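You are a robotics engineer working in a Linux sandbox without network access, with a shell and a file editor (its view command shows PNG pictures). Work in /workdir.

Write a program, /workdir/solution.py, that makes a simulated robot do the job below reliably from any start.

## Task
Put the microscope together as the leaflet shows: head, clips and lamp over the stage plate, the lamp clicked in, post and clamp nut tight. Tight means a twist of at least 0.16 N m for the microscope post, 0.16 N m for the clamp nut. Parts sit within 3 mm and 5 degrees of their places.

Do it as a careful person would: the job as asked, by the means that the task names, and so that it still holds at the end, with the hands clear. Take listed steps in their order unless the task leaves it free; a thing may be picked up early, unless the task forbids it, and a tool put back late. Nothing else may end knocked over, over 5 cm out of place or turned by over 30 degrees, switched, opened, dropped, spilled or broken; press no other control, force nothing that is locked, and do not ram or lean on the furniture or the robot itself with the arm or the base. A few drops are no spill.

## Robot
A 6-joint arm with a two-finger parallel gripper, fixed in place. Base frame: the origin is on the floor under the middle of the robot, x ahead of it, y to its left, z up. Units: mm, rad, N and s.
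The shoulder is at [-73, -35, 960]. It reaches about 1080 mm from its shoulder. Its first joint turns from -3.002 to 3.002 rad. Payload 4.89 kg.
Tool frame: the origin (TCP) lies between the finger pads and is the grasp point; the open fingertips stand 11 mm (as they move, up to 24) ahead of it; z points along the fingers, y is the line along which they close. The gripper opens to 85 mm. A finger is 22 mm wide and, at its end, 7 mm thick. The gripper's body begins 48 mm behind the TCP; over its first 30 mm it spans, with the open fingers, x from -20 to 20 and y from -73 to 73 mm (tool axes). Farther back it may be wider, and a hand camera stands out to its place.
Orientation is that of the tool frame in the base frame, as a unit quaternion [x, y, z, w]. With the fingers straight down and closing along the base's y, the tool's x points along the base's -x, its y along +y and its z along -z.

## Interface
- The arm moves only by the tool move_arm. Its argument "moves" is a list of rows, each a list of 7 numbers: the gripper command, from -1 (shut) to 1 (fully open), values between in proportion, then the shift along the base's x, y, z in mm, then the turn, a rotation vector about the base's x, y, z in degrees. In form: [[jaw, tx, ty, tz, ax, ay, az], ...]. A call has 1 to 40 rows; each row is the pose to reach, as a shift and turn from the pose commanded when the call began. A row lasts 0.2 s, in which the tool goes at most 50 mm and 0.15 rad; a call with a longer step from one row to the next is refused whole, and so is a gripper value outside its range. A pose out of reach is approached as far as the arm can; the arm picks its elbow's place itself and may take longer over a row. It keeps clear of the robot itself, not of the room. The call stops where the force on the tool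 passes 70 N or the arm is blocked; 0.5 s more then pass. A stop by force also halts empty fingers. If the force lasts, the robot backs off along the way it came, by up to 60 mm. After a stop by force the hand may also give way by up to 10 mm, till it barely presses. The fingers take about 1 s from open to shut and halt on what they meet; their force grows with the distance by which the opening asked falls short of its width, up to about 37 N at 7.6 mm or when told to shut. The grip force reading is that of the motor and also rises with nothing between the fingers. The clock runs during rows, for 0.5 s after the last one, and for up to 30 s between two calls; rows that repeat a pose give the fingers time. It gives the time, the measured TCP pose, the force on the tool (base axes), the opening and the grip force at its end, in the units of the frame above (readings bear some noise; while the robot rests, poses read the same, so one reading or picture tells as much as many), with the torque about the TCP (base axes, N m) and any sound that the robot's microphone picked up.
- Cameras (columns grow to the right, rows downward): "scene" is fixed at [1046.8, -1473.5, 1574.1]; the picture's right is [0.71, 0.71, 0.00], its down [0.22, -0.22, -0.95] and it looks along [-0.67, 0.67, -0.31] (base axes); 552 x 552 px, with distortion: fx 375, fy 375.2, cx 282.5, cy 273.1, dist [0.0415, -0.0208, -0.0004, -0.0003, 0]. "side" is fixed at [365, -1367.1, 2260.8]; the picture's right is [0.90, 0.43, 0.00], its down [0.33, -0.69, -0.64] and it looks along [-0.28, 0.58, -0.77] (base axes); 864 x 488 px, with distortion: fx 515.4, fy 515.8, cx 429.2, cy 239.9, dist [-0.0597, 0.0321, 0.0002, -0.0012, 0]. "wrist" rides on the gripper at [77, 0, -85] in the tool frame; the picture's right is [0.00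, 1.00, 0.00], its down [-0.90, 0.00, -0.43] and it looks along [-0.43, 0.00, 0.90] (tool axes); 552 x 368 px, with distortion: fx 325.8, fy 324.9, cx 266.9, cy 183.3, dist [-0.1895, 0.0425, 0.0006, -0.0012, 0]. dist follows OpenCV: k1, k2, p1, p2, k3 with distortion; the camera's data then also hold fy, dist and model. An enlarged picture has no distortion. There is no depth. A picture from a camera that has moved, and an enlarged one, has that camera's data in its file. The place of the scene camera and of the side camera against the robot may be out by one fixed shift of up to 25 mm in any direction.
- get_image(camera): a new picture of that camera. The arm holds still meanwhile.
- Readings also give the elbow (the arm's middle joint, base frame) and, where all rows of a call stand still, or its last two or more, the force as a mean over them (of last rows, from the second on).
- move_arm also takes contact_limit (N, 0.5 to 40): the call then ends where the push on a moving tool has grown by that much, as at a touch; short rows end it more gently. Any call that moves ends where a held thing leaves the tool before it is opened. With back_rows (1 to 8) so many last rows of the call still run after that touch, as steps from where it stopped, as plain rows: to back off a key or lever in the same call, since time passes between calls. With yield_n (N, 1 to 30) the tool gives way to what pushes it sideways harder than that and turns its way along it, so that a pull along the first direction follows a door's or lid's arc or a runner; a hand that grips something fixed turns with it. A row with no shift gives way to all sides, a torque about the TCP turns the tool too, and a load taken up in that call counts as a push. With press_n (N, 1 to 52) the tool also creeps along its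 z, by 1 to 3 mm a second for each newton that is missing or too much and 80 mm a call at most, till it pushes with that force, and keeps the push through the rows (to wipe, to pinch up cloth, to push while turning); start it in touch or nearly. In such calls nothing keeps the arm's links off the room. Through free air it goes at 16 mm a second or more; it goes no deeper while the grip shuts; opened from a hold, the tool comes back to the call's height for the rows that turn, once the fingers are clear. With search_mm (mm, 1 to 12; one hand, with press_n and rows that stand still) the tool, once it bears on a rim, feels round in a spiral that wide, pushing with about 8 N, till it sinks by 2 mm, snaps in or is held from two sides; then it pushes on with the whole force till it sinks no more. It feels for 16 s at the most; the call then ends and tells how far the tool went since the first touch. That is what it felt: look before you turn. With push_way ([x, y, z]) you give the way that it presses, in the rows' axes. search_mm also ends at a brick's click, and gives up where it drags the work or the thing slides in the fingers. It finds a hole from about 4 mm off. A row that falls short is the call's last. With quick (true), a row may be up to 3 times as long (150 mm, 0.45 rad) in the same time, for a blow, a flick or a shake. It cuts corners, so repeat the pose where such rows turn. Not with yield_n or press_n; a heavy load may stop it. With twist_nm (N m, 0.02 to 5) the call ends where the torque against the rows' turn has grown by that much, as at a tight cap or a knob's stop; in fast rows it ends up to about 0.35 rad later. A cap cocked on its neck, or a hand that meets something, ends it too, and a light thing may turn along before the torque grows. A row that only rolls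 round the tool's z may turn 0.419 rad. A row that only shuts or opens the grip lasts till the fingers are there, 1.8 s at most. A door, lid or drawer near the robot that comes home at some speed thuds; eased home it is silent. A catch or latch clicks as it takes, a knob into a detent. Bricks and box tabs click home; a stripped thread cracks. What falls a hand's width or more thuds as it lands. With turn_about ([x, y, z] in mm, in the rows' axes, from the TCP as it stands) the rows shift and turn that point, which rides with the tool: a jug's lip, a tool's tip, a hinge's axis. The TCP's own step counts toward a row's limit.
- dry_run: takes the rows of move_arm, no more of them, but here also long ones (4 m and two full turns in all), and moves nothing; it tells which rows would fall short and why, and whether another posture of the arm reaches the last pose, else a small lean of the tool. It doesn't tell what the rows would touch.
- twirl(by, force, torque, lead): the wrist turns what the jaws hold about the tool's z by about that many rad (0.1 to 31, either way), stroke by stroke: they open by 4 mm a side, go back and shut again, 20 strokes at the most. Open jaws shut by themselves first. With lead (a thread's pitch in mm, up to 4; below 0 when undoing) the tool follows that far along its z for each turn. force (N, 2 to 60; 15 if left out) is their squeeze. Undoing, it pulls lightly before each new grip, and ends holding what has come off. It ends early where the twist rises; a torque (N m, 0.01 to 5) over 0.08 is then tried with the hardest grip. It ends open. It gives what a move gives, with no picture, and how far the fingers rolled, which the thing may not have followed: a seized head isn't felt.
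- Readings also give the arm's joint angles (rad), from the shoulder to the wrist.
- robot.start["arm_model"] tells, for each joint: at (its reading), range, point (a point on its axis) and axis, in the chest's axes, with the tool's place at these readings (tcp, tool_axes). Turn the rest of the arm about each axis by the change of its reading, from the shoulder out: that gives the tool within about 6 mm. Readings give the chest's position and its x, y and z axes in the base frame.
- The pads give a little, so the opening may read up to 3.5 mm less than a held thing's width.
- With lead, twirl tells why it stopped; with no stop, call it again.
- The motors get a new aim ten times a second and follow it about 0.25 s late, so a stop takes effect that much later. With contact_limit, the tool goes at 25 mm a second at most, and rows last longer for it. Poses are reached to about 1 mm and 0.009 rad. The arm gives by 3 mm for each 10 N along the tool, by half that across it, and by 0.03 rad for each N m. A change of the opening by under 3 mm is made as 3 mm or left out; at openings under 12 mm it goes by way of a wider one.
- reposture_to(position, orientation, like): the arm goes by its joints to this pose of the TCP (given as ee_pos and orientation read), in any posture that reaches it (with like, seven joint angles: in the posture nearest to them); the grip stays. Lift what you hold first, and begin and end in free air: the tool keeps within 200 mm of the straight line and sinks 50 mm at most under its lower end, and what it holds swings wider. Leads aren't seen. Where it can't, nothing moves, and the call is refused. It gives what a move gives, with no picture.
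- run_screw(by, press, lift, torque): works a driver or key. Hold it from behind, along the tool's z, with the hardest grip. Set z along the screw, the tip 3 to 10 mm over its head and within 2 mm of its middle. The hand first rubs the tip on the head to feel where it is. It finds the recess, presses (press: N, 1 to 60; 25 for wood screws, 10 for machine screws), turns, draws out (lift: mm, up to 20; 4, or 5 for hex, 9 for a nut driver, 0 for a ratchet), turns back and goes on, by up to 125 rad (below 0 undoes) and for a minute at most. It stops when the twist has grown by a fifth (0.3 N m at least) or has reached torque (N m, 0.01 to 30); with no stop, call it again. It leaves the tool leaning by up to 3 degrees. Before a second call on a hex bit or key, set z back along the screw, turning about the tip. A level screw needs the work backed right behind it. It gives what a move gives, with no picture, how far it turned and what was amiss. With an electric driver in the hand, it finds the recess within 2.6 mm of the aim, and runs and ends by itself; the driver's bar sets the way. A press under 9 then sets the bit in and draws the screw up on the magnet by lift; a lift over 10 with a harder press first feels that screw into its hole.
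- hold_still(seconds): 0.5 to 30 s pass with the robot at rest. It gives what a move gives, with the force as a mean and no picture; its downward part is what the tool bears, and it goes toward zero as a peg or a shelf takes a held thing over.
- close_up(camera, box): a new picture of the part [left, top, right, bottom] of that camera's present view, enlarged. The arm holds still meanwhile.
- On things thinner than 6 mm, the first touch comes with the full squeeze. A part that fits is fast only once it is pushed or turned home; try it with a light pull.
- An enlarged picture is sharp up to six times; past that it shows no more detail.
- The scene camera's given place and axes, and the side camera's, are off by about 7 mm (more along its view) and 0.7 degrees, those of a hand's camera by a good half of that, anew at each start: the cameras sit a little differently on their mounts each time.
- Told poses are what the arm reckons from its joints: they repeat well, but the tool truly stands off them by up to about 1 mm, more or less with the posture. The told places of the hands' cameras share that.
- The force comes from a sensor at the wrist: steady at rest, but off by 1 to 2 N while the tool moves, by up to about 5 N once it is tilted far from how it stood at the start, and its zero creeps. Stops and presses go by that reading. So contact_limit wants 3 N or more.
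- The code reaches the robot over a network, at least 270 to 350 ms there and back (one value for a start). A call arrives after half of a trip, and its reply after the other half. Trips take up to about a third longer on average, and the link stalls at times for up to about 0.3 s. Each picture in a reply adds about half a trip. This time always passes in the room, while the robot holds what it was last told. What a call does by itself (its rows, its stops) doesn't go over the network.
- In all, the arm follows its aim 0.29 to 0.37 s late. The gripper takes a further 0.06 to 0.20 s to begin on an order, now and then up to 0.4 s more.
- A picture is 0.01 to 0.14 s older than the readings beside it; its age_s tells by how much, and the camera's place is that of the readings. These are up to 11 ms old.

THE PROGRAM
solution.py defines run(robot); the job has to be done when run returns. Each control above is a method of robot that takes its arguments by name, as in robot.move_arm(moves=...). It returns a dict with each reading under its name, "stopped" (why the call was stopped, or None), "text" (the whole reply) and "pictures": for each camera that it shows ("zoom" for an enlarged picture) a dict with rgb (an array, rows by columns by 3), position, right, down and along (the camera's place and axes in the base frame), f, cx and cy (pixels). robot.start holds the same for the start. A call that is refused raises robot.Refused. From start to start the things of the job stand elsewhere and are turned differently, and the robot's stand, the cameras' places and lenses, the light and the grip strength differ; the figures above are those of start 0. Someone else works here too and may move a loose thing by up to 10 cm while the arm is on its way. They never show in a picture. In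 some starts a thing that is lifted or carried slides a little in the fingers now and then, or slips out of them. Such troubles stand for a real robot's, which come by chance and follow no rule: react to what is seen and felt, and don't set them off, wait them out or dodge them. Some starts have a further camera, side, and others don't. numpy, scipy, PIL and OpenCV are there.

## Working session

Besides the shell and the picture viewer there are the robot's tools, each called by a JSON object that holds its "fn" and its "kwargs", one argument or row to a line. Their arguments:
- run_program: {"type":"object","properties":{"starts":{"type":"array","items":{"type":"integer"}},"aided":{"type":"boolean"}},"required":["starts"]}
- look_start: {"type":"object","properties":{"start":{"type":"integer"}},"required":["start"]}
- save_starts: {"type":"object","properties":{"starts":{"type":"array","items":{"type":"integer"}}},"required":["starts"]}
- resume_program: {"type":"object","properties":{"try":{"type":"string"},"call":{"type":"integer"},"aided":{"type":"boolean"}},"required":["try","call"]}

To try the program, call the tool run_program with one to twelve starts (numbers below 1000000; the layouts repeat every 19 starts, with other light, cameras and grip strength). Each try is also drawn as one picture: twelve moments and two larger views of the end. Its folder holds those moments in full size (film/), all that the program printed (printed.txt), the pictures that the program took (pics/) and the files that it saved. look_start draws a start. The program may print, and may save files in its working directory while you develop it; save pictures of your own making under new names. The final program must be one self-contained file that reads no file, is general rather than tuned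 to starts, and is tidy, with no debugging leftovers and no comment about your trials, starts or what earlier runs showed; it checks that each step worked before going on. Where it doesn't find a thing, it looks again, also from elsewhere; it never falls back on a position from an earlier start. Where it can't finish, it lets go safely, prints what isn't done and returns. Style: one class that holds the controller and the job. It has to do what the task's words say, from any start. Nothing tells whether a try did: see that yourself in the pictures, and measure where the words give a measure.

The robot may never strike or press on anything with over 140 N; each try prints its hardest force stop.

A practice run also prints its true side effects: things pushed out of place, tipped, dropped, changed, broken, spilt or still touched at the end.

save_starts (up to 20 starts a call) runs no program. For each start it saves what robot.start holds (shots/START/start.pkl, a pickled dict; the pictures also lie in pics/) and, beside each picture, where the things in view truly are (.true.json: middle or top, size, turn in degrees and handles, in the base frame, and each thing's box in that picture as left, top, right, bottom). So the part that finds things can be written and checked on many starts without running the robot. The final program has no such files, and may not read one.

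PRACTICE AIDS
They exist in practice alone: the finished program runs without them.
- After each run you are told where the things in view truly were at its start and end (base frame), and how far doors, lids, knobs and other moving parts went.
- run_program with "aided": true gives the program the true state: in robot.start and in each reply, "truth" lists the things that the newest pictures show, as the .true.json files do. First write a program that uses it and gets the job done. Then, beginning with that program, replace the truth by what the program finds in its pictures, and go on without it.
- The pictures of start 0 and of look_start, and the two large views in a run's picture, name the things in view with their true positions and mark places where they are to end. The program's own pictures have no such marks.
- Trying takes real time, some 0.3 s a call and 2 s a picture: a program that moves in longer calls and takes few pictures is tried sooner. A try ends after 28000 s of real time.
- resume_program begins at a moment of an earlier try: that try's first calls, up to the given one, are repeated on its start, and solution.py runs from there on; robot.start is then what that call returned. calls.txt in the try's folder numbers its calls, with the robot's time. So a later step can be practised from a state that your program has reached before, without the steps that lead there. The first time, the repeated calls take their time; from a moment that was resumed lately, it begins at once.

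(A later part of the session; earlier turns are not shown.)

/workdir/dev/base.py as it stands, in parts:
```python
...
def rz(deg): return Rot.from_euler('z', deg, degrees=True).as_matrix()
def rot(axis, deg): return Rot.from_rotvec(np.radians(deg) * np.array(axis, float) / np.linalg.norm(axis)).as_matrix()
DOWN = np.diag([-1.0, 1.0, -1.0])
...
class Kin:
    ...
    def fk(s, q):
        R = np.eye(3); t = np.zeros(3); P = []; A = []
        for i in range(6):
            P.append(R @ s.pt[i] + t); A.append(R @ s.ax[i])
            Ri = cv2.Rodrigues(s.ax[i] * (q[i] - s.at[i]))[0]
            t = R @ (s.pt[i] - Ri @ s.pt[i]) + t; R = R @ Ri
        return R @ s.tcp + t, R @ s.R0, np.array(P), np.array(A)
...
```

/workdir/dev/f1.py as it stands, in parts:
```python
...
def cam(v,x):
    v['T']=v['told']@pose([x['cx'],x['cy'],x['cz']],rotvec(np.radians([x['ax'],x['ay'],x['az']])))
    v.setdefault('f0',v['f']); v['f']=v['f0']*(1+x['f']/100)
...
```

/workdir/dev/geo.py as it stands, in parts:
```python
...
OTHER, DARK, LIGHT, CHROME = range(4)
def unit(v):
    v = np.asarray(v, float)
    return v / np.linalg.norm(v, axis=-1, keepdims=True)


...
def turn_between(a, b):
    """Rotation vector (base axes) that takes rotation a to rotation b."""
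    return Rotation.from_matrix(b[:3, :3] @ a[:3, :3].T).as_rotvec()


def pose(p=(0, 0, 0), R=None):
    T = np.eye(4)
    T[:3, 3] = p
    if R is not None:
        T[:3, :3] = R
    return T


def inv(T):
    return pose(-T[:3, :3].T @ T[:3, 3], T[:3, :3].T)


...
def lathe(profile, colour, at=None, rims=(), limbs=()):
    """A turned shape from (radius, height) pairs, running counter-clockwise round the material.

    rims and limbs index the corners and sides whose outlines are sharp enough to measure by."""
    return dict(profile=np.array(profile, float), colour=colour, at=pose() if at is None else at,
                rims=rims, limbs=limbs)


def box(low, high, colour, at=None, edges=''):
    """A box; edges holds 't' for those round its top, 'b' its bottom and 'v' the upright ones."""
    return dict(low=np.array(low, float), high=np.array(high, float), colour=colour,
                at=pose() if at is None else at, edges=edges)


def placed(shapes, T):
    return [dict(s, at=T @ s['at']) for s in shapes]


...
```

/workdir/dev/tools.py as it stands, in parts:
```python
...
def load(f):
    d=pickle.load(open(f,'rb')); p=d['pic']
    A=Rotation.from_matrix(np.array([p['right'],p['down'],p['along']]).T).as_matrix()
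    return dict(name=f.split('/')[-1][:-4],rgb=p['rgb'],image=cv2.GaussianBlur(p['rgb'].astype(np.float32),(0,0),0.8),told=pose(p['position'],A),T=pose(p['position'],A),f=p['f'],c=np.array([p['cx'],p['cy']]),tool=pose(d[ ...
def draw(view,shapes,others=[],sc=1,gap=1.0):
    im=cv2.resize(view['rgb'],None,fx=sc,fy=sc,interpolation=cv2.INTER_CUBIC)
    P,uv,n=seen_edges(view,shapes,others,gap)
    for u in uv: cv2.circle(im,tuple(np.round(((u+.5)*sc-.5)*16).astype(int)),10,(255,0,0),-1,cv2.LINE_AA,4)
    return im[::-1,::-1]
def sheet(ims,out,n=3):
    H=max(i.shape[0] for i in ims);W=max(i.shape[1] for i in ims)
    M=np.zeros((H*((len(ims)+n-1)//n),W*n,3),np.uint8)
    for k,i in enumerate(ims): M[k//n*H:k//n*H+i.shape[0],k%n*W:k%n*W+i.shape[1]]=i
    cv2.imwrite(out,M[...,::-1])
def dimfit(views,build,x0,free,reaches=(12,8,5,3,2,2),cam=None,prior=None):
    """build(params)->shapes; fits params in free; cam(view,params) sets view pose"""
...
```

View /workdir/pics/m1.png

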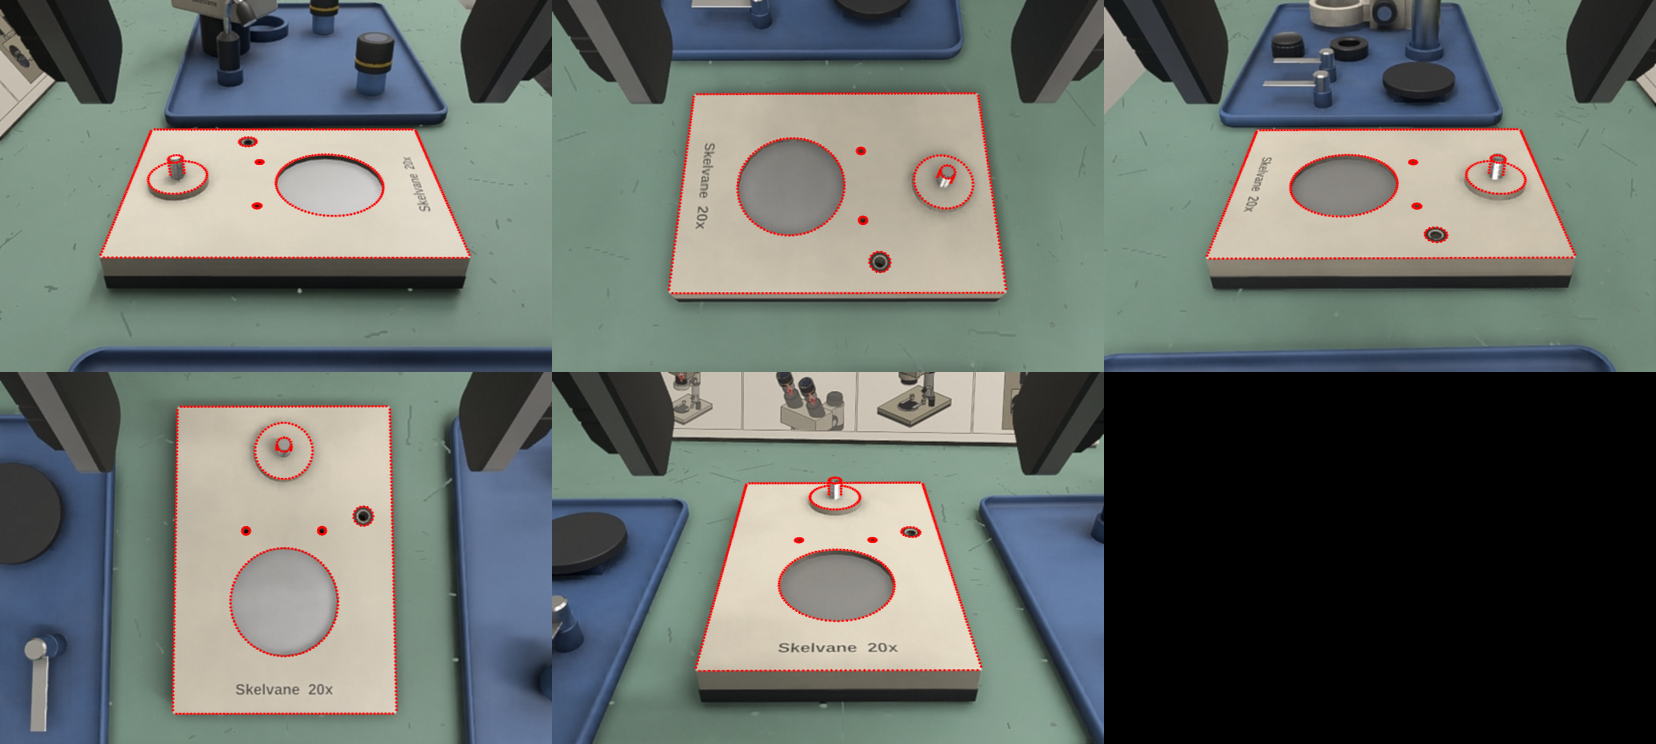

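```bash
cd /workdir/dev; cat > f2.py <<'EOF'
from tools import *
import os
np.set_printoptions(suppress=True,precision=2,linewidth=200)
exec(open('base.py').read().replace('def rot(','def rot_('))
kin=Kin(pickle.load(open('/workdir/shots/2/start.pkl','rb')))
V=[load(f) for f in sorted(glob.glob('/workdir/runs/006_start2/z*.pkl'),key=os.path.getmtime)]
M=pose([77,0,-85],np.array([[0,1,0],[-0.9028,0,-0.43],[-0.43,0,0.9028]]).T)
for v in V:
    t=v['told']@inv(M)
    p,R,_,_=kin.fk(v['q'])
    print(v['name'].ljust(14),'cam-ee',(t[:3,3]-v['tool'][:3,3]),np.degrees(turn_between(v['tool'],t)),'fk-ee',p-v['tool'][:3,3],'fk-cam',p-t[:3,3])
EOF
python3 f2.py
```

```text
zfoot_45_5     cam-ee [ 0.58 -0.61 -0.03] [-0.04  0.   -0.01] fk-ee [0.61 0.03 0.9 ] fk-cam [0.03 0.64 0.93]
zfoot_135_25   cam-ee [ 0.44 -0.42  0.31] [ 0.04 -0.04 -0.04] fk-ee [-0.    0.24  0.48] fk-cam [-0.45  0.66  0.17]
zfoot_45_55    cam-ee [ 0.84 -0.5   0.29] [-0.03 -0.05 -0.03] fk-ee [0.14 0.67 0.7 ] fk-cam [-0.71  1.17  0.42]
zfoot_-45_55   cam-ee [ 0.87 -0.94  0.42] [-0.04  0.07 -0.03] fk-ee [ 0.15 -0.52 -0.4 ] fk-cam [-0.72  0.42 -0.82]
zfoot_135_55   cam-ee [ 0.35 -0.44  0.6 ] [-0.05 -0.    0.06] fk-ee [0.47 0.02 0.59] fk-cam [ 0.12  0.46 -0.01]
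zplate_45_10   cam-ee [ 0.55 -0.56  0.04] [-0.05  0.02 -0.03] fk-ee [-0.39 -0.01 -0.05] fk-cam [-0.93  0.55 -0.09]
zplate_45_55   cam-ee [ 0.95 -0.37  0.15] [-0.01  0.01  0.03] fk-ee [0.25 0.44 0.05] fk-cam [-0.7   0.81 -0.09]
zplate_-45_55  cam-ee [ 0.92 -0.82  0.51] [ 0.   -0.01 -0.02] fk-ee [-0.85  0.54 -0.3 ] fk-cam [-1.77  1.36 -0.82]
zclip_45_10    cam-ee [ 0.44 -0.62 -0.03] [-0.03 -0.02 -0.01] fk-ee [ 0.52  0.03 -0.52] fk-cam [ 0.08  0.65 -0.49]
zclip_45_55    cam-ee [ 1.08 -0.4   0.25] [-0.02 -0.01  0.01] fk-ee [ 0.5   0.06 -0.02] fk-cam [-0.58  0.47 -0.27]
zclip_-45_55   cam-ee [ 0.54 -0.76  0.31] [-0.05  0.    0.02] fk-ee [-0.23 -0.11 -0.7 ] fk-cam [-0.77  0.65 -1.01]
zring_45_10    cam-ee [ 0.27 -0.48  0.02] [-0.05 -0.03 -0.03] fk-ee [ 0.41  0.18 -0.05] fk-cam [ 0.14  0.67 -0.06]
zring_45_55    cam-ee [ 0.99 -0.53  0.34] [ 0.03  0.07 -0.02] fk-ee [-0.18  0.28  0.57] fk-cam [-1.17  0.81  0.23]
zring_-45_55   cam-ee [ 0.91 -1.1   0.56] [-0.1  -0.    0.02] fk-ee [ 0.37 -0.14  0.03] fk-cam [-0.54  0.96 -0.53]
zarm_45_10     cam-ee [ 0.99 -0.44  0.24] [-0.03 -0.   -0.04] fk-ee [ 0.22  0.09 -0.01] fk-cam [-0.77  0.53 -0.25]
zarm_45_55     cam-ee [ 1.12 -0.19  0.54] [-0.    0.02  0.01] fk-ee [0.97 0.24 0.03] fk-cam [-0.15  0.43 -0.51]
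zarm_135_55    cam-ee [ 0.43 -0.21  0.4 ] [ 0.04 -0.02 -0.05] fk-ee [0.06 0.09 0.49] fk-cam [-0.38  0.31  0.09]
zhead_45_10    cam-ee [ 0.64 -0.76  0.34] [ 0.04 -0.01  0.02] fk-ee [ 0.43  0.37 -0.15] fk-cam [-0.22  1.13 -0.49]
zhead_45_55    cam-ee [ 0.87 -0.57  0.71] [ 0.04 -0.01 -0.07] fk-ee [ 0.25 -0.42  0.1 ] fk-cam [-0.62  0.15 -0.61]
zhead_-45_55   cam-ee [ 0.85 -0.68  0.39] [-0.01  0.06 -0.06] fk-ee [ 0.24  0.01 -0.28] fk-cam [-0.61  0.69 -0.67]
zhead_135_55   cam-ee [0.13 0.08 0.28] [-0.04 -0.01 -0.02] fk-ee [-0.36  0.69 -0.59] fk-cam [-0.49  0.61 -0.87]
zeye_45_10     cam-ee [ 0.64 -0.66  0.19] [ 0.    0.02 -0.11] fk-ee [-0.03 -0.12  0.07] fk-cam [-0.67  0.55 -0.13]
zeye_45_55     cam-ee [ 0.93 -0.41  0.51] [-0.07 -0.09 -0.01] fk-ee [ 0.09  0.25 -0.1 ] fk-cam [-0.84  0.66 -0.61]
zeye_-45_55    cam-ee [ 0.89 -0.87  0.59] [-0.07  0.03  0.03] fk-ee [-0.2   0.43  0.1 ] fk-cam [-1.09  1.3  -0.49]
zeye_135_55    cam-ee [ 0.2  -0.46  0.29] [-0.13  0.02 -0.04] fk-ee [-0.05  0.38  0.13] fk-cam [-0.25  0.85 -0.16]
zlamp_45_10    cam-ee [ 0.59 -0.35  0.41] [-0.08  0.04 -0.08] fk-ee [-0.24  0.42  0.58] fk-cam [-0.83  0.77  0.16]
zlamp_45_55    cam-ee [ 0.79 -0.13  0.12] [ 0.01 -0.03 -0.  ] fk-ee [ 0.16 -0.02 -0.45] fk-cam [-0.63  0.11 -0.57]
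zlamp_-45_55   cam-ee [ 0.93 -0.69  0.33] [-0.08  0.02  0.02] fk-ee [-0.37  0.47 -0.08] fk-cam [-1.3   1.15 -0.42]
zpost_45_10    cam-ee [ 0.33 -0.76  0.53] [-0.   -0.05 -0.07] fk-ee [0.31 0.24 1.4 ] fk-cam [-0.03  1.    0.86]
zpost_45_55    cam-ee [ 0.98 -0.28  0.51] [0.03 0.06 0.09] fk-ee [ 0.09  0.14 -0.46] fk-cam [-0.89  0.42 -0.97]
zpost_135_55   cam-ee [ 0.31 -0.75  0.31] [-0.11  0.03 -0.05] fk-ee [-0.18  0.01  0.24] fk-cam [-0.49  0.76 -0.07]
```

```bash
cd /workdir/dev; cat > f3.py <<'EOF'
from tools import *
np.set_printoptions(suppress=True,precision=2,linewidth=200)
M=pose([77,0,-85],Rotation.from_matrix(np.array([[0,1,0],[-0.9028,0,-0.43],[-0.43,0,0.9028]]).T).as_matrix())
exec(open('f1.py').read().split('def build')[1].join(['def build','']).split('x=dict')[0])
x=dict(x=357,y=555,z=762,yaw=-45,w=60,l=85,h=10,rr=29.4,ry=-25,hr=2.1,hx=21,hy=14,sr=5.4,sz=0.2,sx=44,sy=22,br=16,bz=4,tr=3.9,tz=15.5,by=58,cx=4,cy=1,cz=-9,ax=0,ay=0,az=0,f=0)
C='cx cy cz ax ay az'.split()
for mode in ['ee','cam']:
    V=[load(f) for f in sorted(glob.glob('/workdir/runs/006_start2/zfoot*.pkl'))]
    if mode=='ee':
        for v in V: v['told']=pose((v['tool']@M)[:3,3],v['told'][:3,:3])
    y=dimfit(V,build,x,'x y z yaw'.split()+C,(10,6,4,2,2),cam)
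cal=y; pickle.dump(cal,open('cal2.pkl','wb'))
def views(k):
    V=[load(f) for f in sorted(glob.glob(f'/workdir/runs/006_start2/z{k}*.pkl'))]
    for v in V: cam(v,cal)
    return V
def P(x): return pose([x['x'],x['y'],x['z']],rot(Z,x.get('yaw',0)))
ims=[]
def do(k,b,x,first,fixed=(),r=(12,8,5,4,3,2,2)):
    V=views(k); print(k)
    x=dimfit(V,b,x,first,(15,10,6)); x=dimfit(V,b,x,[k for k in x if k not in fixed],r[2:])
    ims.extend([draw(v,b(x),gap=1.2) for v in V[:2]])
do('plate',lambda x:placed([lathe([(0,0),(x['r'],0),(x['r'],x['h']),(0,x['h'])],DARK,rims=[1,2])],P(x)),dict(x=265,y=682,z=751,r=29,h=7),['x','y','z'])
do('ring',lambda x:placed([lathe([(x['ri'],0),(x['r'],0),(x['r'],x['h']),(x['ri'],x['h']),(x['ri'],0)],DARK,rims=[0,1,2,3],limbs=[1])],P(x)),dict(x=166,y=696,z=744,r=18,ri=10.5,h=12),['x','y','z'])
do('ring',lambda x:placed([lathe([(0,0),(x['r'],0),(x['r'],x['h1']),(x['r2'],x['h1']),(x['r2'],x['h2']),(8,17.2),(0,18)],DARK,rims=[1,4],limbs=[1])],P(x)),dict(x=126,y=656,z=744,r=15,r2=14.5,h1=12,h2=15),['x','y','z'],['h1'])
do('eye',lambda x:placed([lathe([(0,0),(x['rb'],0),(x['rb'],x['hb']),(x['r'],x['hb']),(x['r'],x['g0']),(x['r'],x['g1']),(x['r'],x['h1']),(x['rt'],x['h']),(x['rl'],x['h']),(0,x['h'])],DARK,rims=[1,3,4,5,6,7,8],limbs=[1,3,5])],P(x)),dict(x=418,y=393,z=744,rb=11.4,hb=18,r=14,g0=23,g1=25,h1=41,rt=12,rl=8,h=44),['x','y','z'])
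do('post',lambda x:placed([lathe([(0,0),(x['r'],0),(x['r'],10),(x['r'],x['h1']),(x['r2'],x['h1']),(x['r2'],x['h2']),(x['r3'],x['h3']),(x['rs'],x['h3']),(x['rs'],x['h']),(0,x['h'])],CHROME,rims=[3,4,5,6,8],limbs=[2,4,7])],P(x)),dict(x=216,y=746,z=744,r=13,h1=70,r2=10,h2=118,r3=7,h3=121,rs=3.8,h=133),['x','y','z'],['z'])
def clip(x): return placed([lathe([(0,0),(x['r'],0),(x['r'],x['h1']),(x['rt'],x['h']),(0,x['h'])],CHROME,rims=[1,2,3],limbs=[1]),box([-x['w'],-x['l'],x['lz']-0.6],[x['w'],-5,x['lz']],LIGHT,pose(R=rot(X,x['a'])),edges='t')],P(x))
do('clip',clip,dict(x=195.4,y=645.4,z=757,yaw=-45,r=6,h1=11.5,rt=4.8,h=13,w=4,l=44,lz=4,a=0),['x','y','z','yaw'])
sheet(ims,'/workdir/pics/m1.png',4)
EOF
time python3 f3.py
```

```text
rms px 0.207 inl 0.97 {'x': 357.06, 'y': 554.99, 'z': 761.75, 'yaw': -45.11, 'cx': 3.71, 'cy': 1.15, 'cz': -9.11, 'ax': 0.17, 'ay': 0.11, 'az': 0.2}
rms px 0.195 inl 0.97 {'x': 357.6, 'y': 554.34, 'z': 762.41, 'yaw': -45.12, 'cx': 3.83, 'cy': 1.0, 'cz': -9.69, 'ax': 0.15, 'ay': 0.08, 'az': 0.19}
plate
rms px 0.699 inl 0.52 {'x': 265.65, 'y': 681.88, 'z': 751.13}
rms px 0.297 inl 0.61 {'x': 265.58, 'y': 682.0, 'z': 752.33, 'r': 29.06, 'h': 5.76}
ring
rms px 0.973 inl 0.46 {'x': 166.83, 'y': 696.01, 'z': 744.46}
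rms px 0.294 inl 0.68 {'x': 166.57, 'y': 696.09, 'z': 745.79, 'r': 18.06, 'ri': 10.31, 'h': 10.31}
ring
rms px 0.762 inl 0.64 {'x': 126.3, 'y': 655.65, 'z': 745.66}
rms px 0.316 inl 0.68 {'x': 126.42, 'y': 655.78, 'z': 745.63, 'r': 15.17, 'r2': 14.6, 'h2': 14.94}
eye
rms px 1.129 inl 0.25 {'x': 418.21, 'y': 392.51, 'z': 745.38}
rms px 0.351 inl 0.55 {'x': 418.08, 'y': 392.66, 'z': 745.64, 'rb': 11.19, 'hb': 19.03, 'r': 14.34, 'g0': 24.78, 'g1': 24.78, 'h1': 41.84, 'rt': 12.96, 'rl': 8.49, 'h': 43.26}
post
rms px 0.652 inl 0.71 {'x': 215.98, 'y': 745.37, 'z': 744.68}
rms px 0.311 inl 0.82 {'x': 215.93, 'y': 745.36, 'r': 12.94, 'h1': 69.75, 'r2': 9.95, 'h2': 118.28, 'r3': 7.94, 'h3': 120.47, 'rs': 3.92, 'h': 132.77}
clip
rms px 0.767 inl 0.7 {'x': 196.39, 'y': 645.16, 'z': 758.06, 'yaw': -45.33}
rms px 0.3 inl 0.72 {'x': 196.44, 'y': 645.11, 'z': 758.22, 'yaw': -45.41, 'r': 5.94, 'h1': 11.44, 'rt': 4.97, 'h': 12.55, 'w': 4.09, 'l': 43.87, 'lz': 3.58, 'a': -0.26}
real	0m2.584s
user	0m2.733s
sys	0m0.048s
```

View /workdir/pics/m1.png

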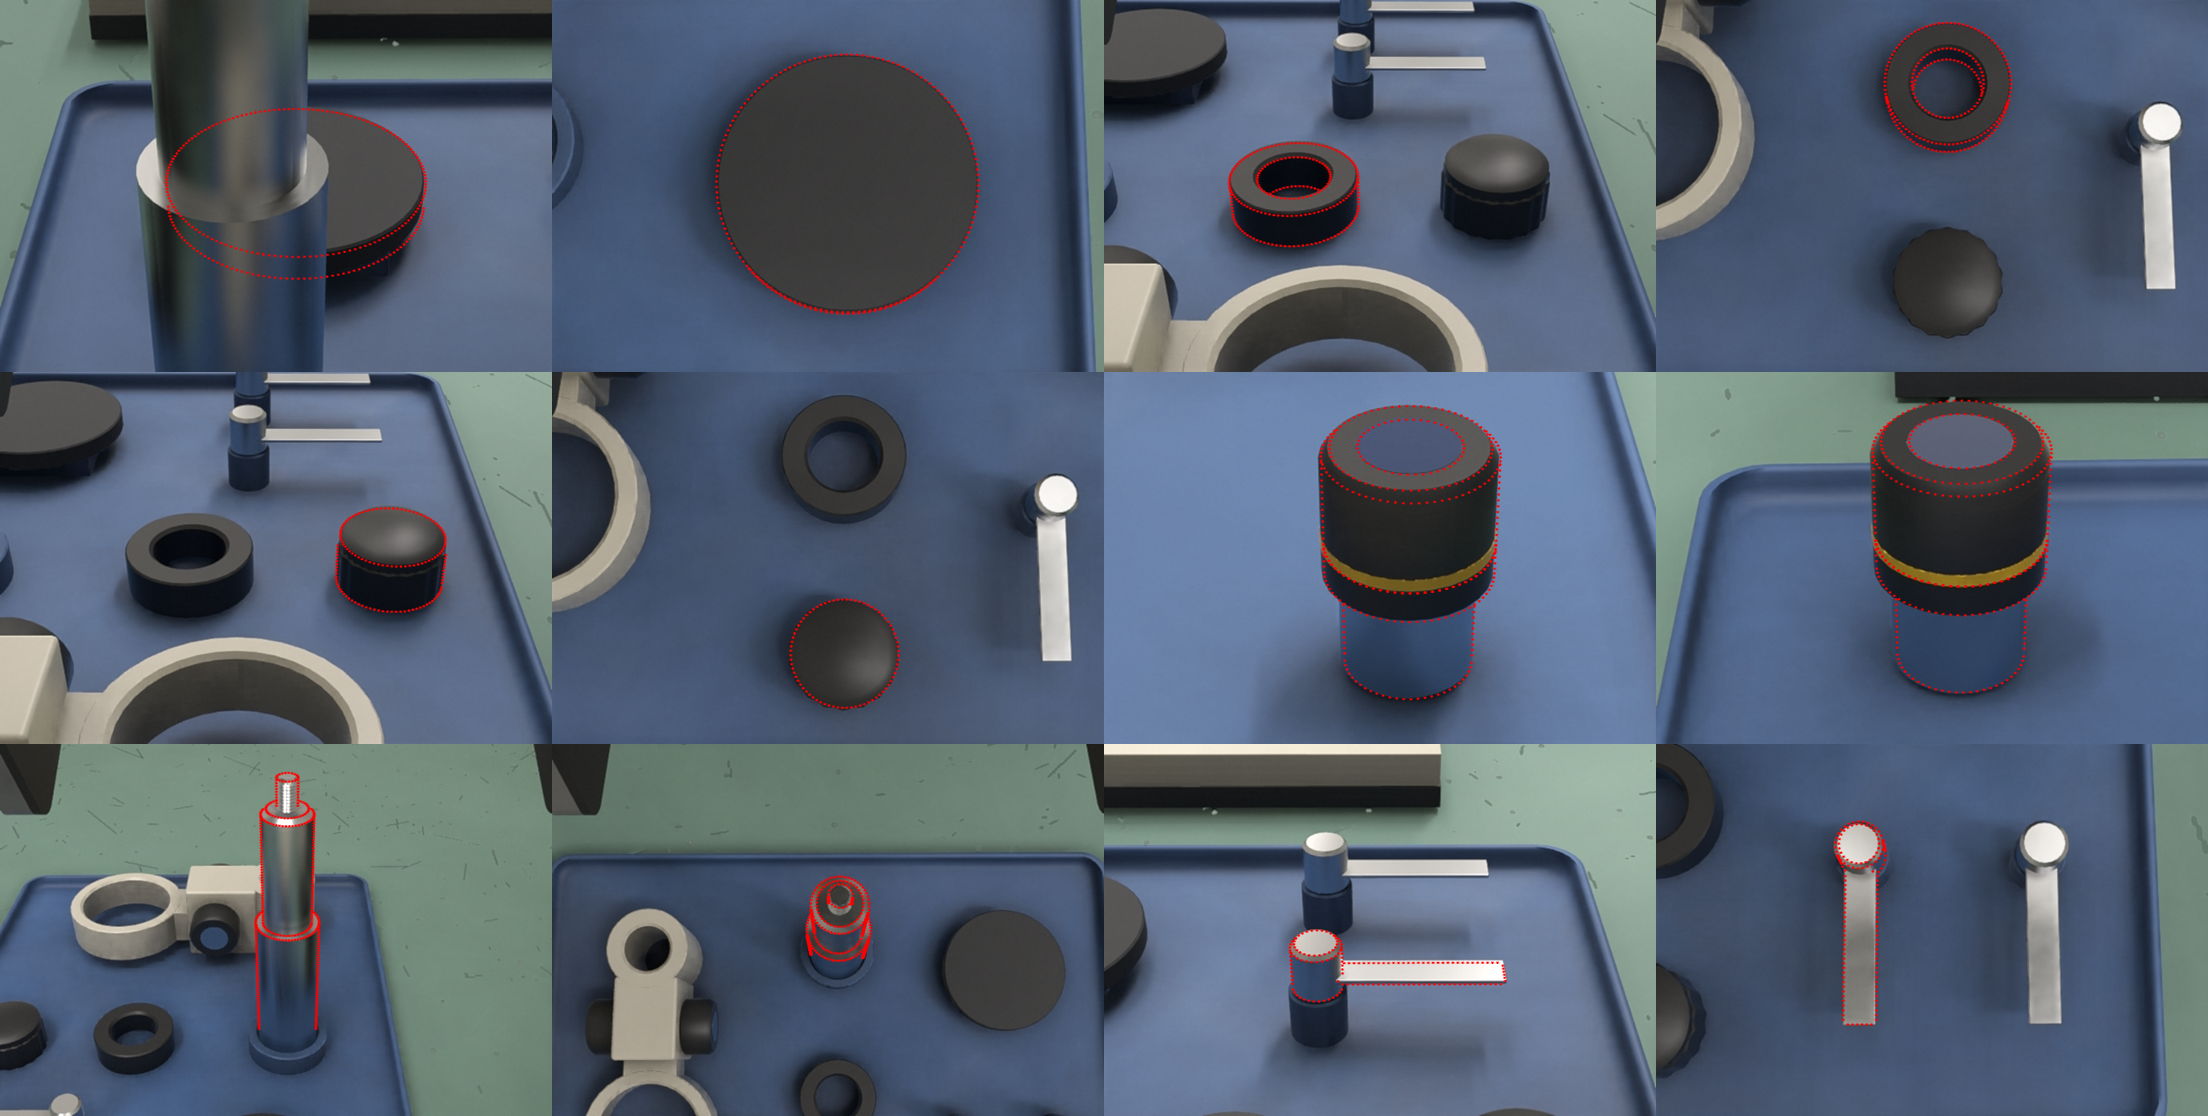

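```bash
cd /workdir/dev; cat > f4.py <<'EOF'
from tools import *
exec(open('f1.py').read().split('def build')[1].join(['def build','']).split('x=dict')[0])
cal=pickle.load(open('cal2.pkl','rb'))
exec('def views'+open('f3.py').read().split('def views')[1].split("do('plate'")[0].replace('V[:2]','V[:4]'))
def head(x):
    s=[lathe([(0,0),(x['r'],0),(x['r'],x['z0'])],DARK,rims=[1],limbs=[1]),box([-x['w'],-x['d']+x['by'],x['z0']],[x['w'],x['d']+x['by'],x['z1']],LIGHT,edges='tbv')]
    for sg in(-1,1): s.append(lathe([(x['tr'],-40),(x['tr'],0),(x['ti'],0),(x['ti'],-24),(0,-24)],DARK,pose([sg*x['tx'],x['ty'],x['tz']],rot(X,x['a'])),rims=[1,2],limbs=[0]))
    return placed(s,P(x))
do('head',head,dict(x=570.5,y=416,z=745,yaw=-170,r=22,z0=46,z1=74,w=43.3,d=22.3,by=0,tr=14.5,ti=11.7,tx=27,ty=-14,tz=101,a=25),['x','y','yaw','tz','ty'],['z'])
def arm(x):
    s=[lathe([(x['ci'],0),(x['cr'],0),(x['cr'],x['h']),(x['ci'],x['h']),(x['ci'],0)],LIGHT,rims=[1,2,3],limbs=[1]),
       lathe([(x['ri'],x['z0']),(x['rr'],x['z0']),(x['rr'],x['z1']),(x['ri'],x['z1']),(x['ri'],x['z0'])],LIGHT,pose([0,-x['L'],0]),rims=[0,1,2,3],limbs=[1]),
       box([-x['bw'],-x['bl'],x['b0']],[x['bw'],-11,x['b1']],LIGHT,edges='tv'),
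       box([-11,-58,x['z0']+1],[11,-x['bl'],x['z1']-1],LIGHT)]
    for sg in(-1,1): s.append(lathe([(0,x['k0']),(x['kr'],x['k0']),(x['kr'],x['k1']),(x['kc'],x['k2']),(0,x['k2'])],DARK,pose([0,-x['ky'],x['kz']],rot(Y,90*sg)),rims=[1,2,3],limbs=[1]))
    return placed(s,P(x))
do('arm',arm,dict(x=153.5,y=804.3,z=745,yaw=-45,ci=10.5,cr=17,h=40,ri=23,rr=29.5,z0=11,z1=29,L=83,bw=13,bl=49,b0=2,b1=39,k0=14,k1=26,k2=27.5,kr=12,kc=7,ky=34,kz=20),['x','y','yaw'],['z','b0'])
def rod(a,b,prof,col,**k):
    a=np.array(a,float);b=np.array(b,float);d=unit(b-a)
    return lathe(prof(np.linalg.norm(b-a)),col,pose(a,Rotation.align_vectors([d],[Z])[0].as_matrix()),**k)
def lamp(x):
    s=[lathe([(0,0),(x['r'],0),(x['r'],x['h1']),(x['r2'],x['h2']),(0,x['h2'])],DARK,rims=[1,2,3],limbs=[1,2])]
    pts=[(0,0,x['h2']),(0,-x['y1'],x['z1']),(0,-x['y2'],x['z2']),(0,-x['y3'],x['z3']),(0,-x['y4'],x['z4'])]
    for a,b in zip(pts,pts[1:]): s.append(rod(a,b,lambda L:[(0,0),(x['nr'],0),(x['nr'],L),(0,L)],CHROME,limbs=[1]))
    s.append(rod(pts[-1],(0,-x['y5'],x['z5']),lambda L:[(0,0),(x['a0'],0),(x['a1'],x['l1']),(x['a2'],L),(0,L)],DARK,rims=[1,3],limbs=[1,2]))
    return placed(s,P(x))
do('lamp',lamp,dict(x=510,y=463,z=758,yaw=-87,r=8,h1=24,r2=3.5,h2=28,y1=0,z1=47,y2=4,z2=56,y3=12,z3=58,y4=19,z4=54,y5=30,z5=44,nr=2.6,a0=3.5,a1=6.5,a2=7,l1=6),['x','y','yaw','z'],['y1'])
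sheet(ims,'/workdir/pics/m1.png',4)
EOF
time python3 f4.py
```

```text
head
rms px 1.036 inl 0.33 {'x': 570.6, 'y': 415.99, 'yaw': -170.43, 'tz': 99.59, 'ty': -14.27}
rms px 0.332 inl 0.5 {'x': 570.62, 'y': 416.21, 'yaw': -170.39, 'r': 21.98, 'z0': 44.93, 'z1': 73.63, 'w': 44.0, 'd': 22.06, 'by': 0.34, 'tr': 14.46, 'ti': 12.55, 'tx': 28.04, 'ty': -14.37, 'tz': 99.01, 'a': 24.1}
arm
rms px 1.043 inl 0.33 {'x': 154.78, 'y': 802.75, 'yaw': -45.85}
rms px 0.288 inl 0.58 {'x': 154.07, 'y': 803.47, 'yaw': -45.12, 'ci': 10.16, 'cr': 18.05, 'h': 39.17, 'ri': 22.81, 'rr': 29.02, 'z0': 9.12, 'z1': 29.29, 'L': 83.04, 'bw': 13.94, 'bl': 48.79, 'b1': 38.84, 'k0': 14.36, 'k1': 26.62, 'k2': 28.57, 'kr': 12.47, 'kc': 7.06, 'ky': 34.1, 'kz': 20.78}
lamp
rms px 1.083 inl 0.26 {'x': 511.86, 'y': 461.75, 'yaw': -88.12, 'z': 757.28}
rms px 0.271 inl 0.55 {'x': 512.2, 'y': 461.92, 'z': 757.71, 'yaw': -87.69, 'r': 8.94, 'h1': 24.83, 'r2': 2.96, 'h2': 27.5, 'z1': 45.23, 'y2': 3.9, 'z2': 54.19, 'y3': 9.93, 'z3': 57.67, 'y4': 19.16, 'z4': 53.35, 'y5': 30.5, 'z5': 44.25, 'nr': 2.66, 'a0': 3.63, 'a1': 7.16, 'a2': 7.02, 'l1': 7.43}
real	0m3.504s
user	0m4.137s
sys	0m0.064s
```

View /workdir/pics/m1.png

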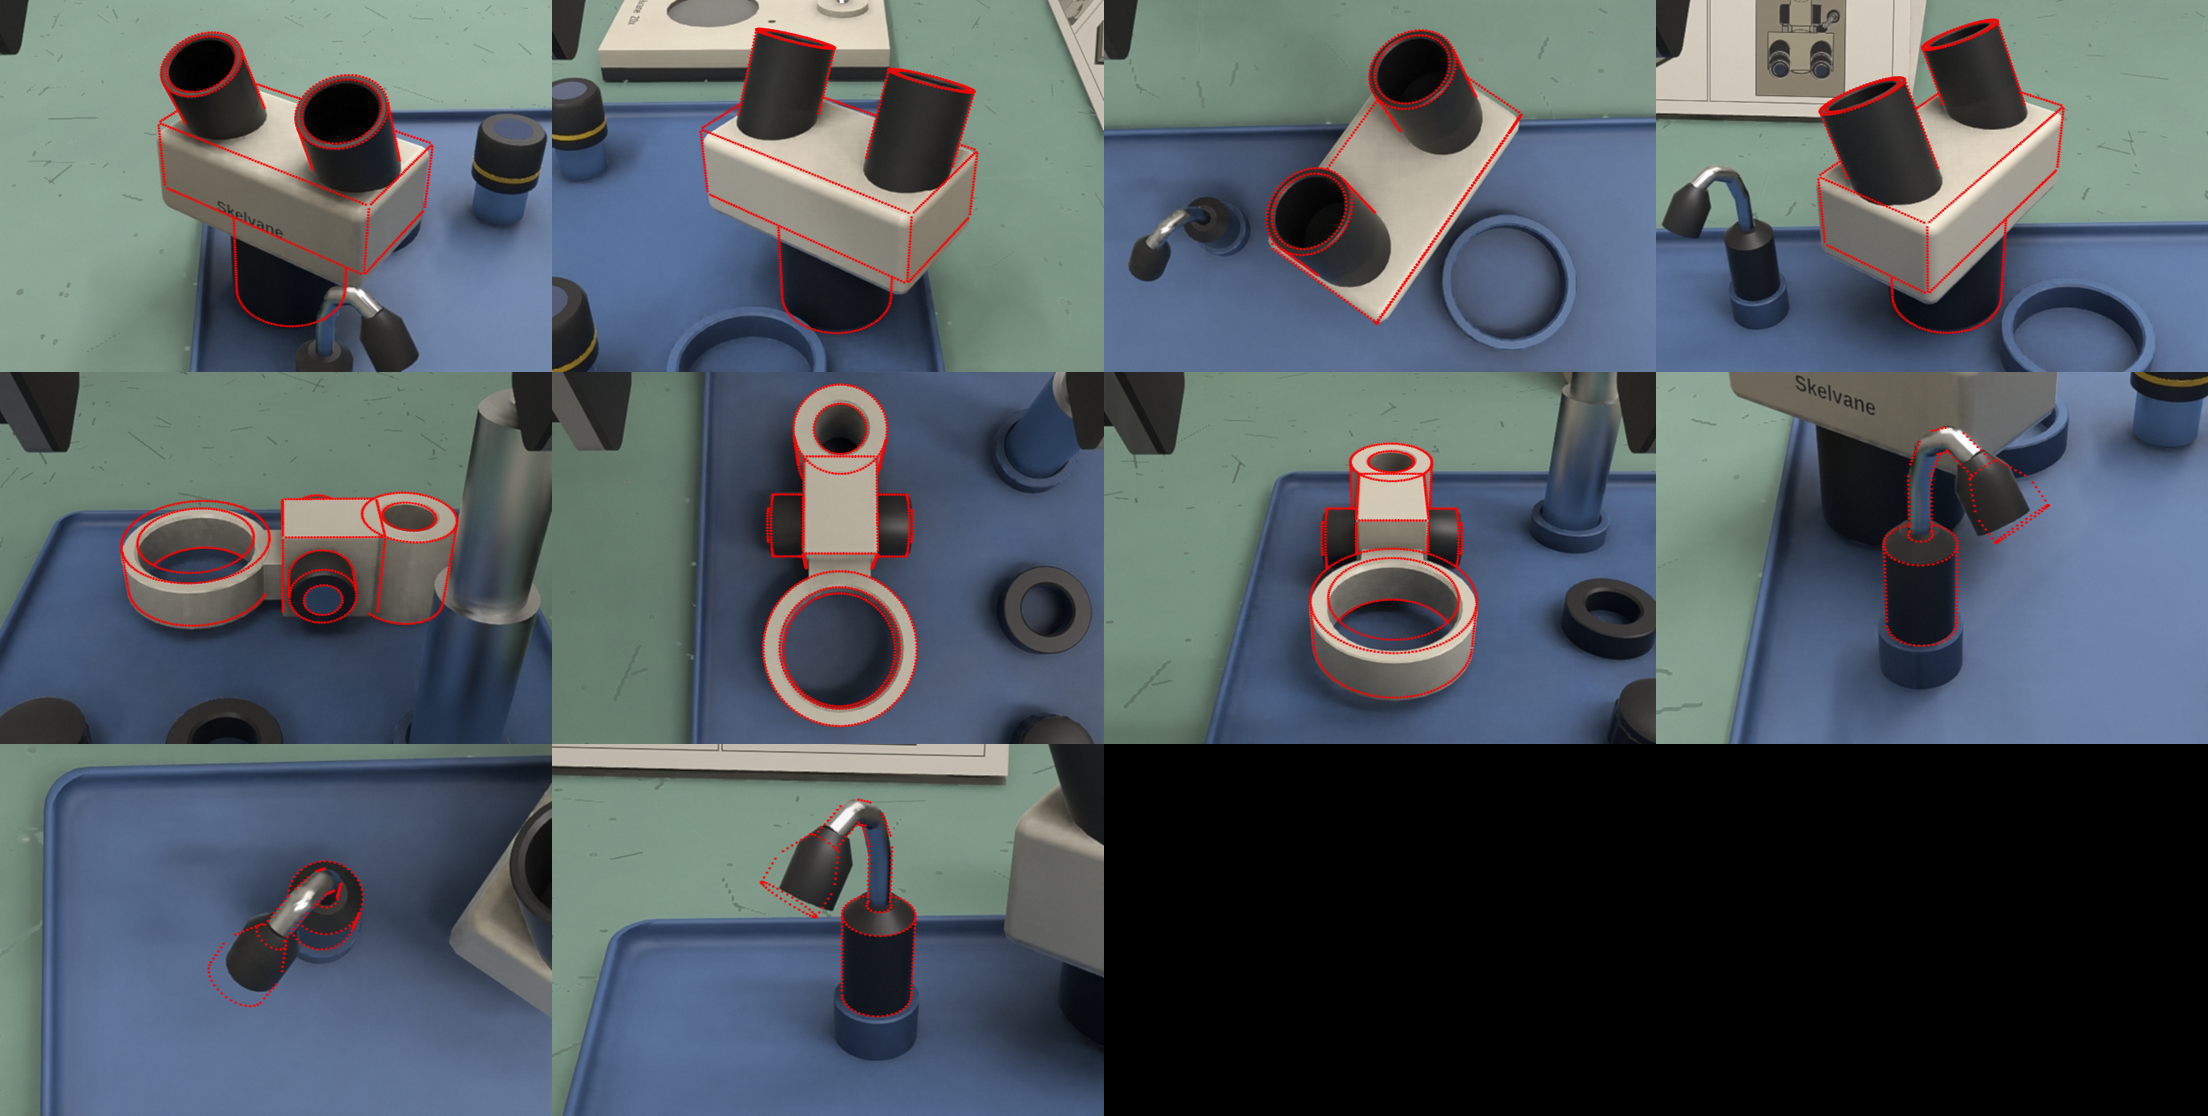

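```bash
cd /workdir/dev; cat > f5.py <<'EOF'
exec(open('f4.py').read().replace("\ndo(","\n#do(").replace('\nsheet(','\n#'))
def rbox(lo,hi,r,col):
    lo=np.array(lo,float);hi=np.array(hi,float);s=[box(lo+.3*r,hi-.3*r,col)]
    import itertools
    C=[np.array(c) for c in itertools.product(*zip(lo+r,hi-r))]
    for a,b in itertools.combinations(C,2):
        if np.sum(a!=b)==1: s.append(rod(a,b,lambda L:[(r,0),(r,L)],col,limbs=[0]))
    return s
def head(x):
    s=[lathe([(0,0),(x['r'],0),(x['r'],x['z0'])],DARK,rims=[1],limbs=[1])]+rbox([-x['w'],-x['d'],x['z0']],[x['w'],x['d'],x['z1']],x['rr'],LIGHT)
    for sg in(-1,1): s.append(lathe([(x['tr'],-40),(x['tr'],0),(x['ti'],0),(x['ti'],-24),(0,-24)],DARK,pose([sg*x['tx'],x['ty'],x['tz']],rot(X,x['a'])),rims=[1,2],limbs=[0]))
    return placed(s,P(x))
do('head',head,dict(x=570.6,y=416.2,z=744.5,yaw=-170.4,r=22,z0=41,z1=73,w=44,d=22,rr=3,tr=14.5,ti=12.5,tx=28,ty=-14.3,tz=99.5,a=25),['x','y'],['z'])
def arm(x):
    s=[lathe([(x['ci'],0),(x['cr'],0),(x['cr'],x['h']),(x['ci'],x['h']),(x['ci'],0)],LIGHT,rims=[1,2,3],limbs=[1]),
       lathe([(x['ri'],x['z0']),(x['rr'],x['z0']),(x['rr'],x['z1']),(x['rc'],x['z1']),(x['ri'],x['z2']),(x['ri'],x['z0'])],LIGHT,pose([0,-x['L'],0]),rims=[0,1,2,3,4],limbs=[1]),
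       box([-x['bw'],-x['bl'],x['b0']],[x['bw'],-11,x['b1']],LIGHT,edges='tv'),
       box([-11,-58,x['z0']+1],[11,-x['bl'],x['z1']-1],LIGHT)]
    for sg in(-1,1): s.append(lathe([(0,x['k0']),(x['kr'],x['k0']),(x['kr'],x['k1']),(x['kc'],x['k2']),(0,x['k2'])],DARK,pose([0,-x['ky'],x['kz']],rot(Y,90*sg)),rims=[1,2,3],limbs=[1]))
    return placed(s,P(x))
do('arm',arm,dict(x=154.07,y=803.47,z=744.5,yaw=-45.1,ci=10.2,cr=18,h=39.6,ri=22.4,rc=24,z2=25,rr=29,z0=9,z1=26.5,L=83,bw=14,bl=49,b0=2,b1=39.3,k0=14,k1=26.6,k2=28.5,kr=12.5,kc=7,ky=34,kz=21),['x','y','yaw'],['z','b0'])
def lamp(x):
    s=[lathe([(0,0),(x['r'],0),(x['r'],x['h1']),(x['r2'],x['h2']),(0,x['h2'])],DARK,rims=[1,2,3],limbs=[1,2])]
    pts=[(0,0,x['h2']),(0,-x['y1'],x['z1']),(0,-x['y2'],x['z2']),(0,-x['y3'],x['z3']),(0,-x['y4'],x['z4'])]
    for a,b in zip(pts,pts[1:]): s.append(rod(a,b,lambda L:[(0,0),(x['nr'],0),(x['nr'],L),(0,L)],CHROME,limbs=[1]))
    s.append(rod((0,-x['y6'],x['z6']),(0,-x['y5'],x['z5']),lambda L:[(0,0),(x['a0'],0),(x['a1'],x['l1']),(x['a2'],L),(0,L)],DARK,rims=[1,3],limbs=[1,2]))
    return placed(s,P(x))
do('lamp',lamp,dict(x=512.2,y=461.9,z=757.7,yaw=-87.7,r=9,h1=24.8,r2=3.5,h2=28,y1=0,z1=45,y2=3.9,z2=54.2,y3=10,z3=57.7,y4=19,z4=53.3,y6=18.5,z6=53,y5=26.5,z5=42.5,nr=2.66,a0=3.6,a1=7,a2=7,l1=6),['x','y','yaw','z'],['y1'])
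ims[:]=ims[:2]+ims[4:6]+ims[7:10]
def hold(x): return placed([lathe([(x['r'],0),(x['r'],x['h']),(x['ri'],x['h']),(x['ri'],0)],OTHER,rims=[0,1],limbs=[0])],P(x))
x=dimfit(views('lamp')[:1]+views('lamp')[2:],hold,dict(x=512.2,y=461.9,z=744.5,r=10.5,h=13,ri=3),['z','r','h'],(6,4,3,2))
x=dimfit(views('clip')[:1]+views('clip')[2:],hold,dict(x=196.4,y=645.1,z=744.5,r=6,h=13,ri=3),['z','r','h'],(6,4,3,2))
x=dimfit(views('post')[:1]+views('post')[2:],hold,dict(x=215.9,y=745.4,z=744.5,r=17,h=8,ri=14),['z','r','h'],(6,4,3,2))
sheet(ims,'/workdir/pics/m1.png',4)
EOF
time python3 f5.py
```

```text
head
rms px 0.935 inl 0.39 {'x': 570.58, 'y': 416.52}
rms px 0.33 inl 0.56 {'x': 570.53, 'y': 417.22, 'yaw': -170.36, 'r': 22.73, 'z0': 39.9, 'z1': 73.49, 'w': 44.16, 'd': 21.92, 'rr': 2.78, 'tr': 14.31, 'ti': 12.71, 'tx': 28.06, 'ty': -13.76, 'tz': 99.73, 'a': 25.55}
arm
rms px 0.857 inl 0.53 {'x': 153.86, 'y': 803.39, 'yaw': -44.7}
rms px 0.286 inl 0.76 {'x': 154.06, 'y': 803.47, 'yaw': -45.11, 'ci': 10.16, 'cr': 18.05, 'h': 39.67, 'ri': 23.28, 'rc': 24.54, 'z2': 24.97, 'rr': 29.54, 'z0': 8.72, 'z1': 25.82, 'L': 82.91, 'bw': 13.95, 'bl': 48.79, 'b1': 39.33, 'k0': 14.34, 'k1': 26.61, 'k2': 28.57, 'kr': 12.46, 'kc': 7.06, 'ky': 34.09, 'kz': 21.29}
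lamp
rms px 0.741 inl 0.56 {'x': 512.29, 'y': 461.98, 'yaw': -87.43, 'z': 757.8}
rms px 0.272 inl 0.69 {'x': 512.21, 'y': 461.94, 'z': 757.7, 'yaw': -86.92, 'r': 8.95, 'h1': 24.82, 'r2': 2.38, 'h2': 27.11, 'z1': 42.67, 'y2': 2.77, 'z2': 52.88, 'y3': 9.82, 'z3': 57.74, 'y4': 18.9, 'z4': 53.1, 'y6': 17.45, 'z6': 53.01, 'y5': 25.5, 'z5': 42.09, 'nr': 2.69, 'a0': 4.56, 'a1': 6.4, 'a2': 6.44, 'l1': 3.66}
rms px 0.283 inl 0.58 {'z': 744.63, 'r': 10.94, 'h': 12.39}
rms px 0.312 inl 0.59 {'z': 744.68, 'r': 6.93, 'h': 14.42}
rms px 0.289 inl 0.61 {'z': 744.09, 'r': 17.94, 'h': 9.3}
real	0m4.624s
user	0m5.261s
sys	0m0.064s
```

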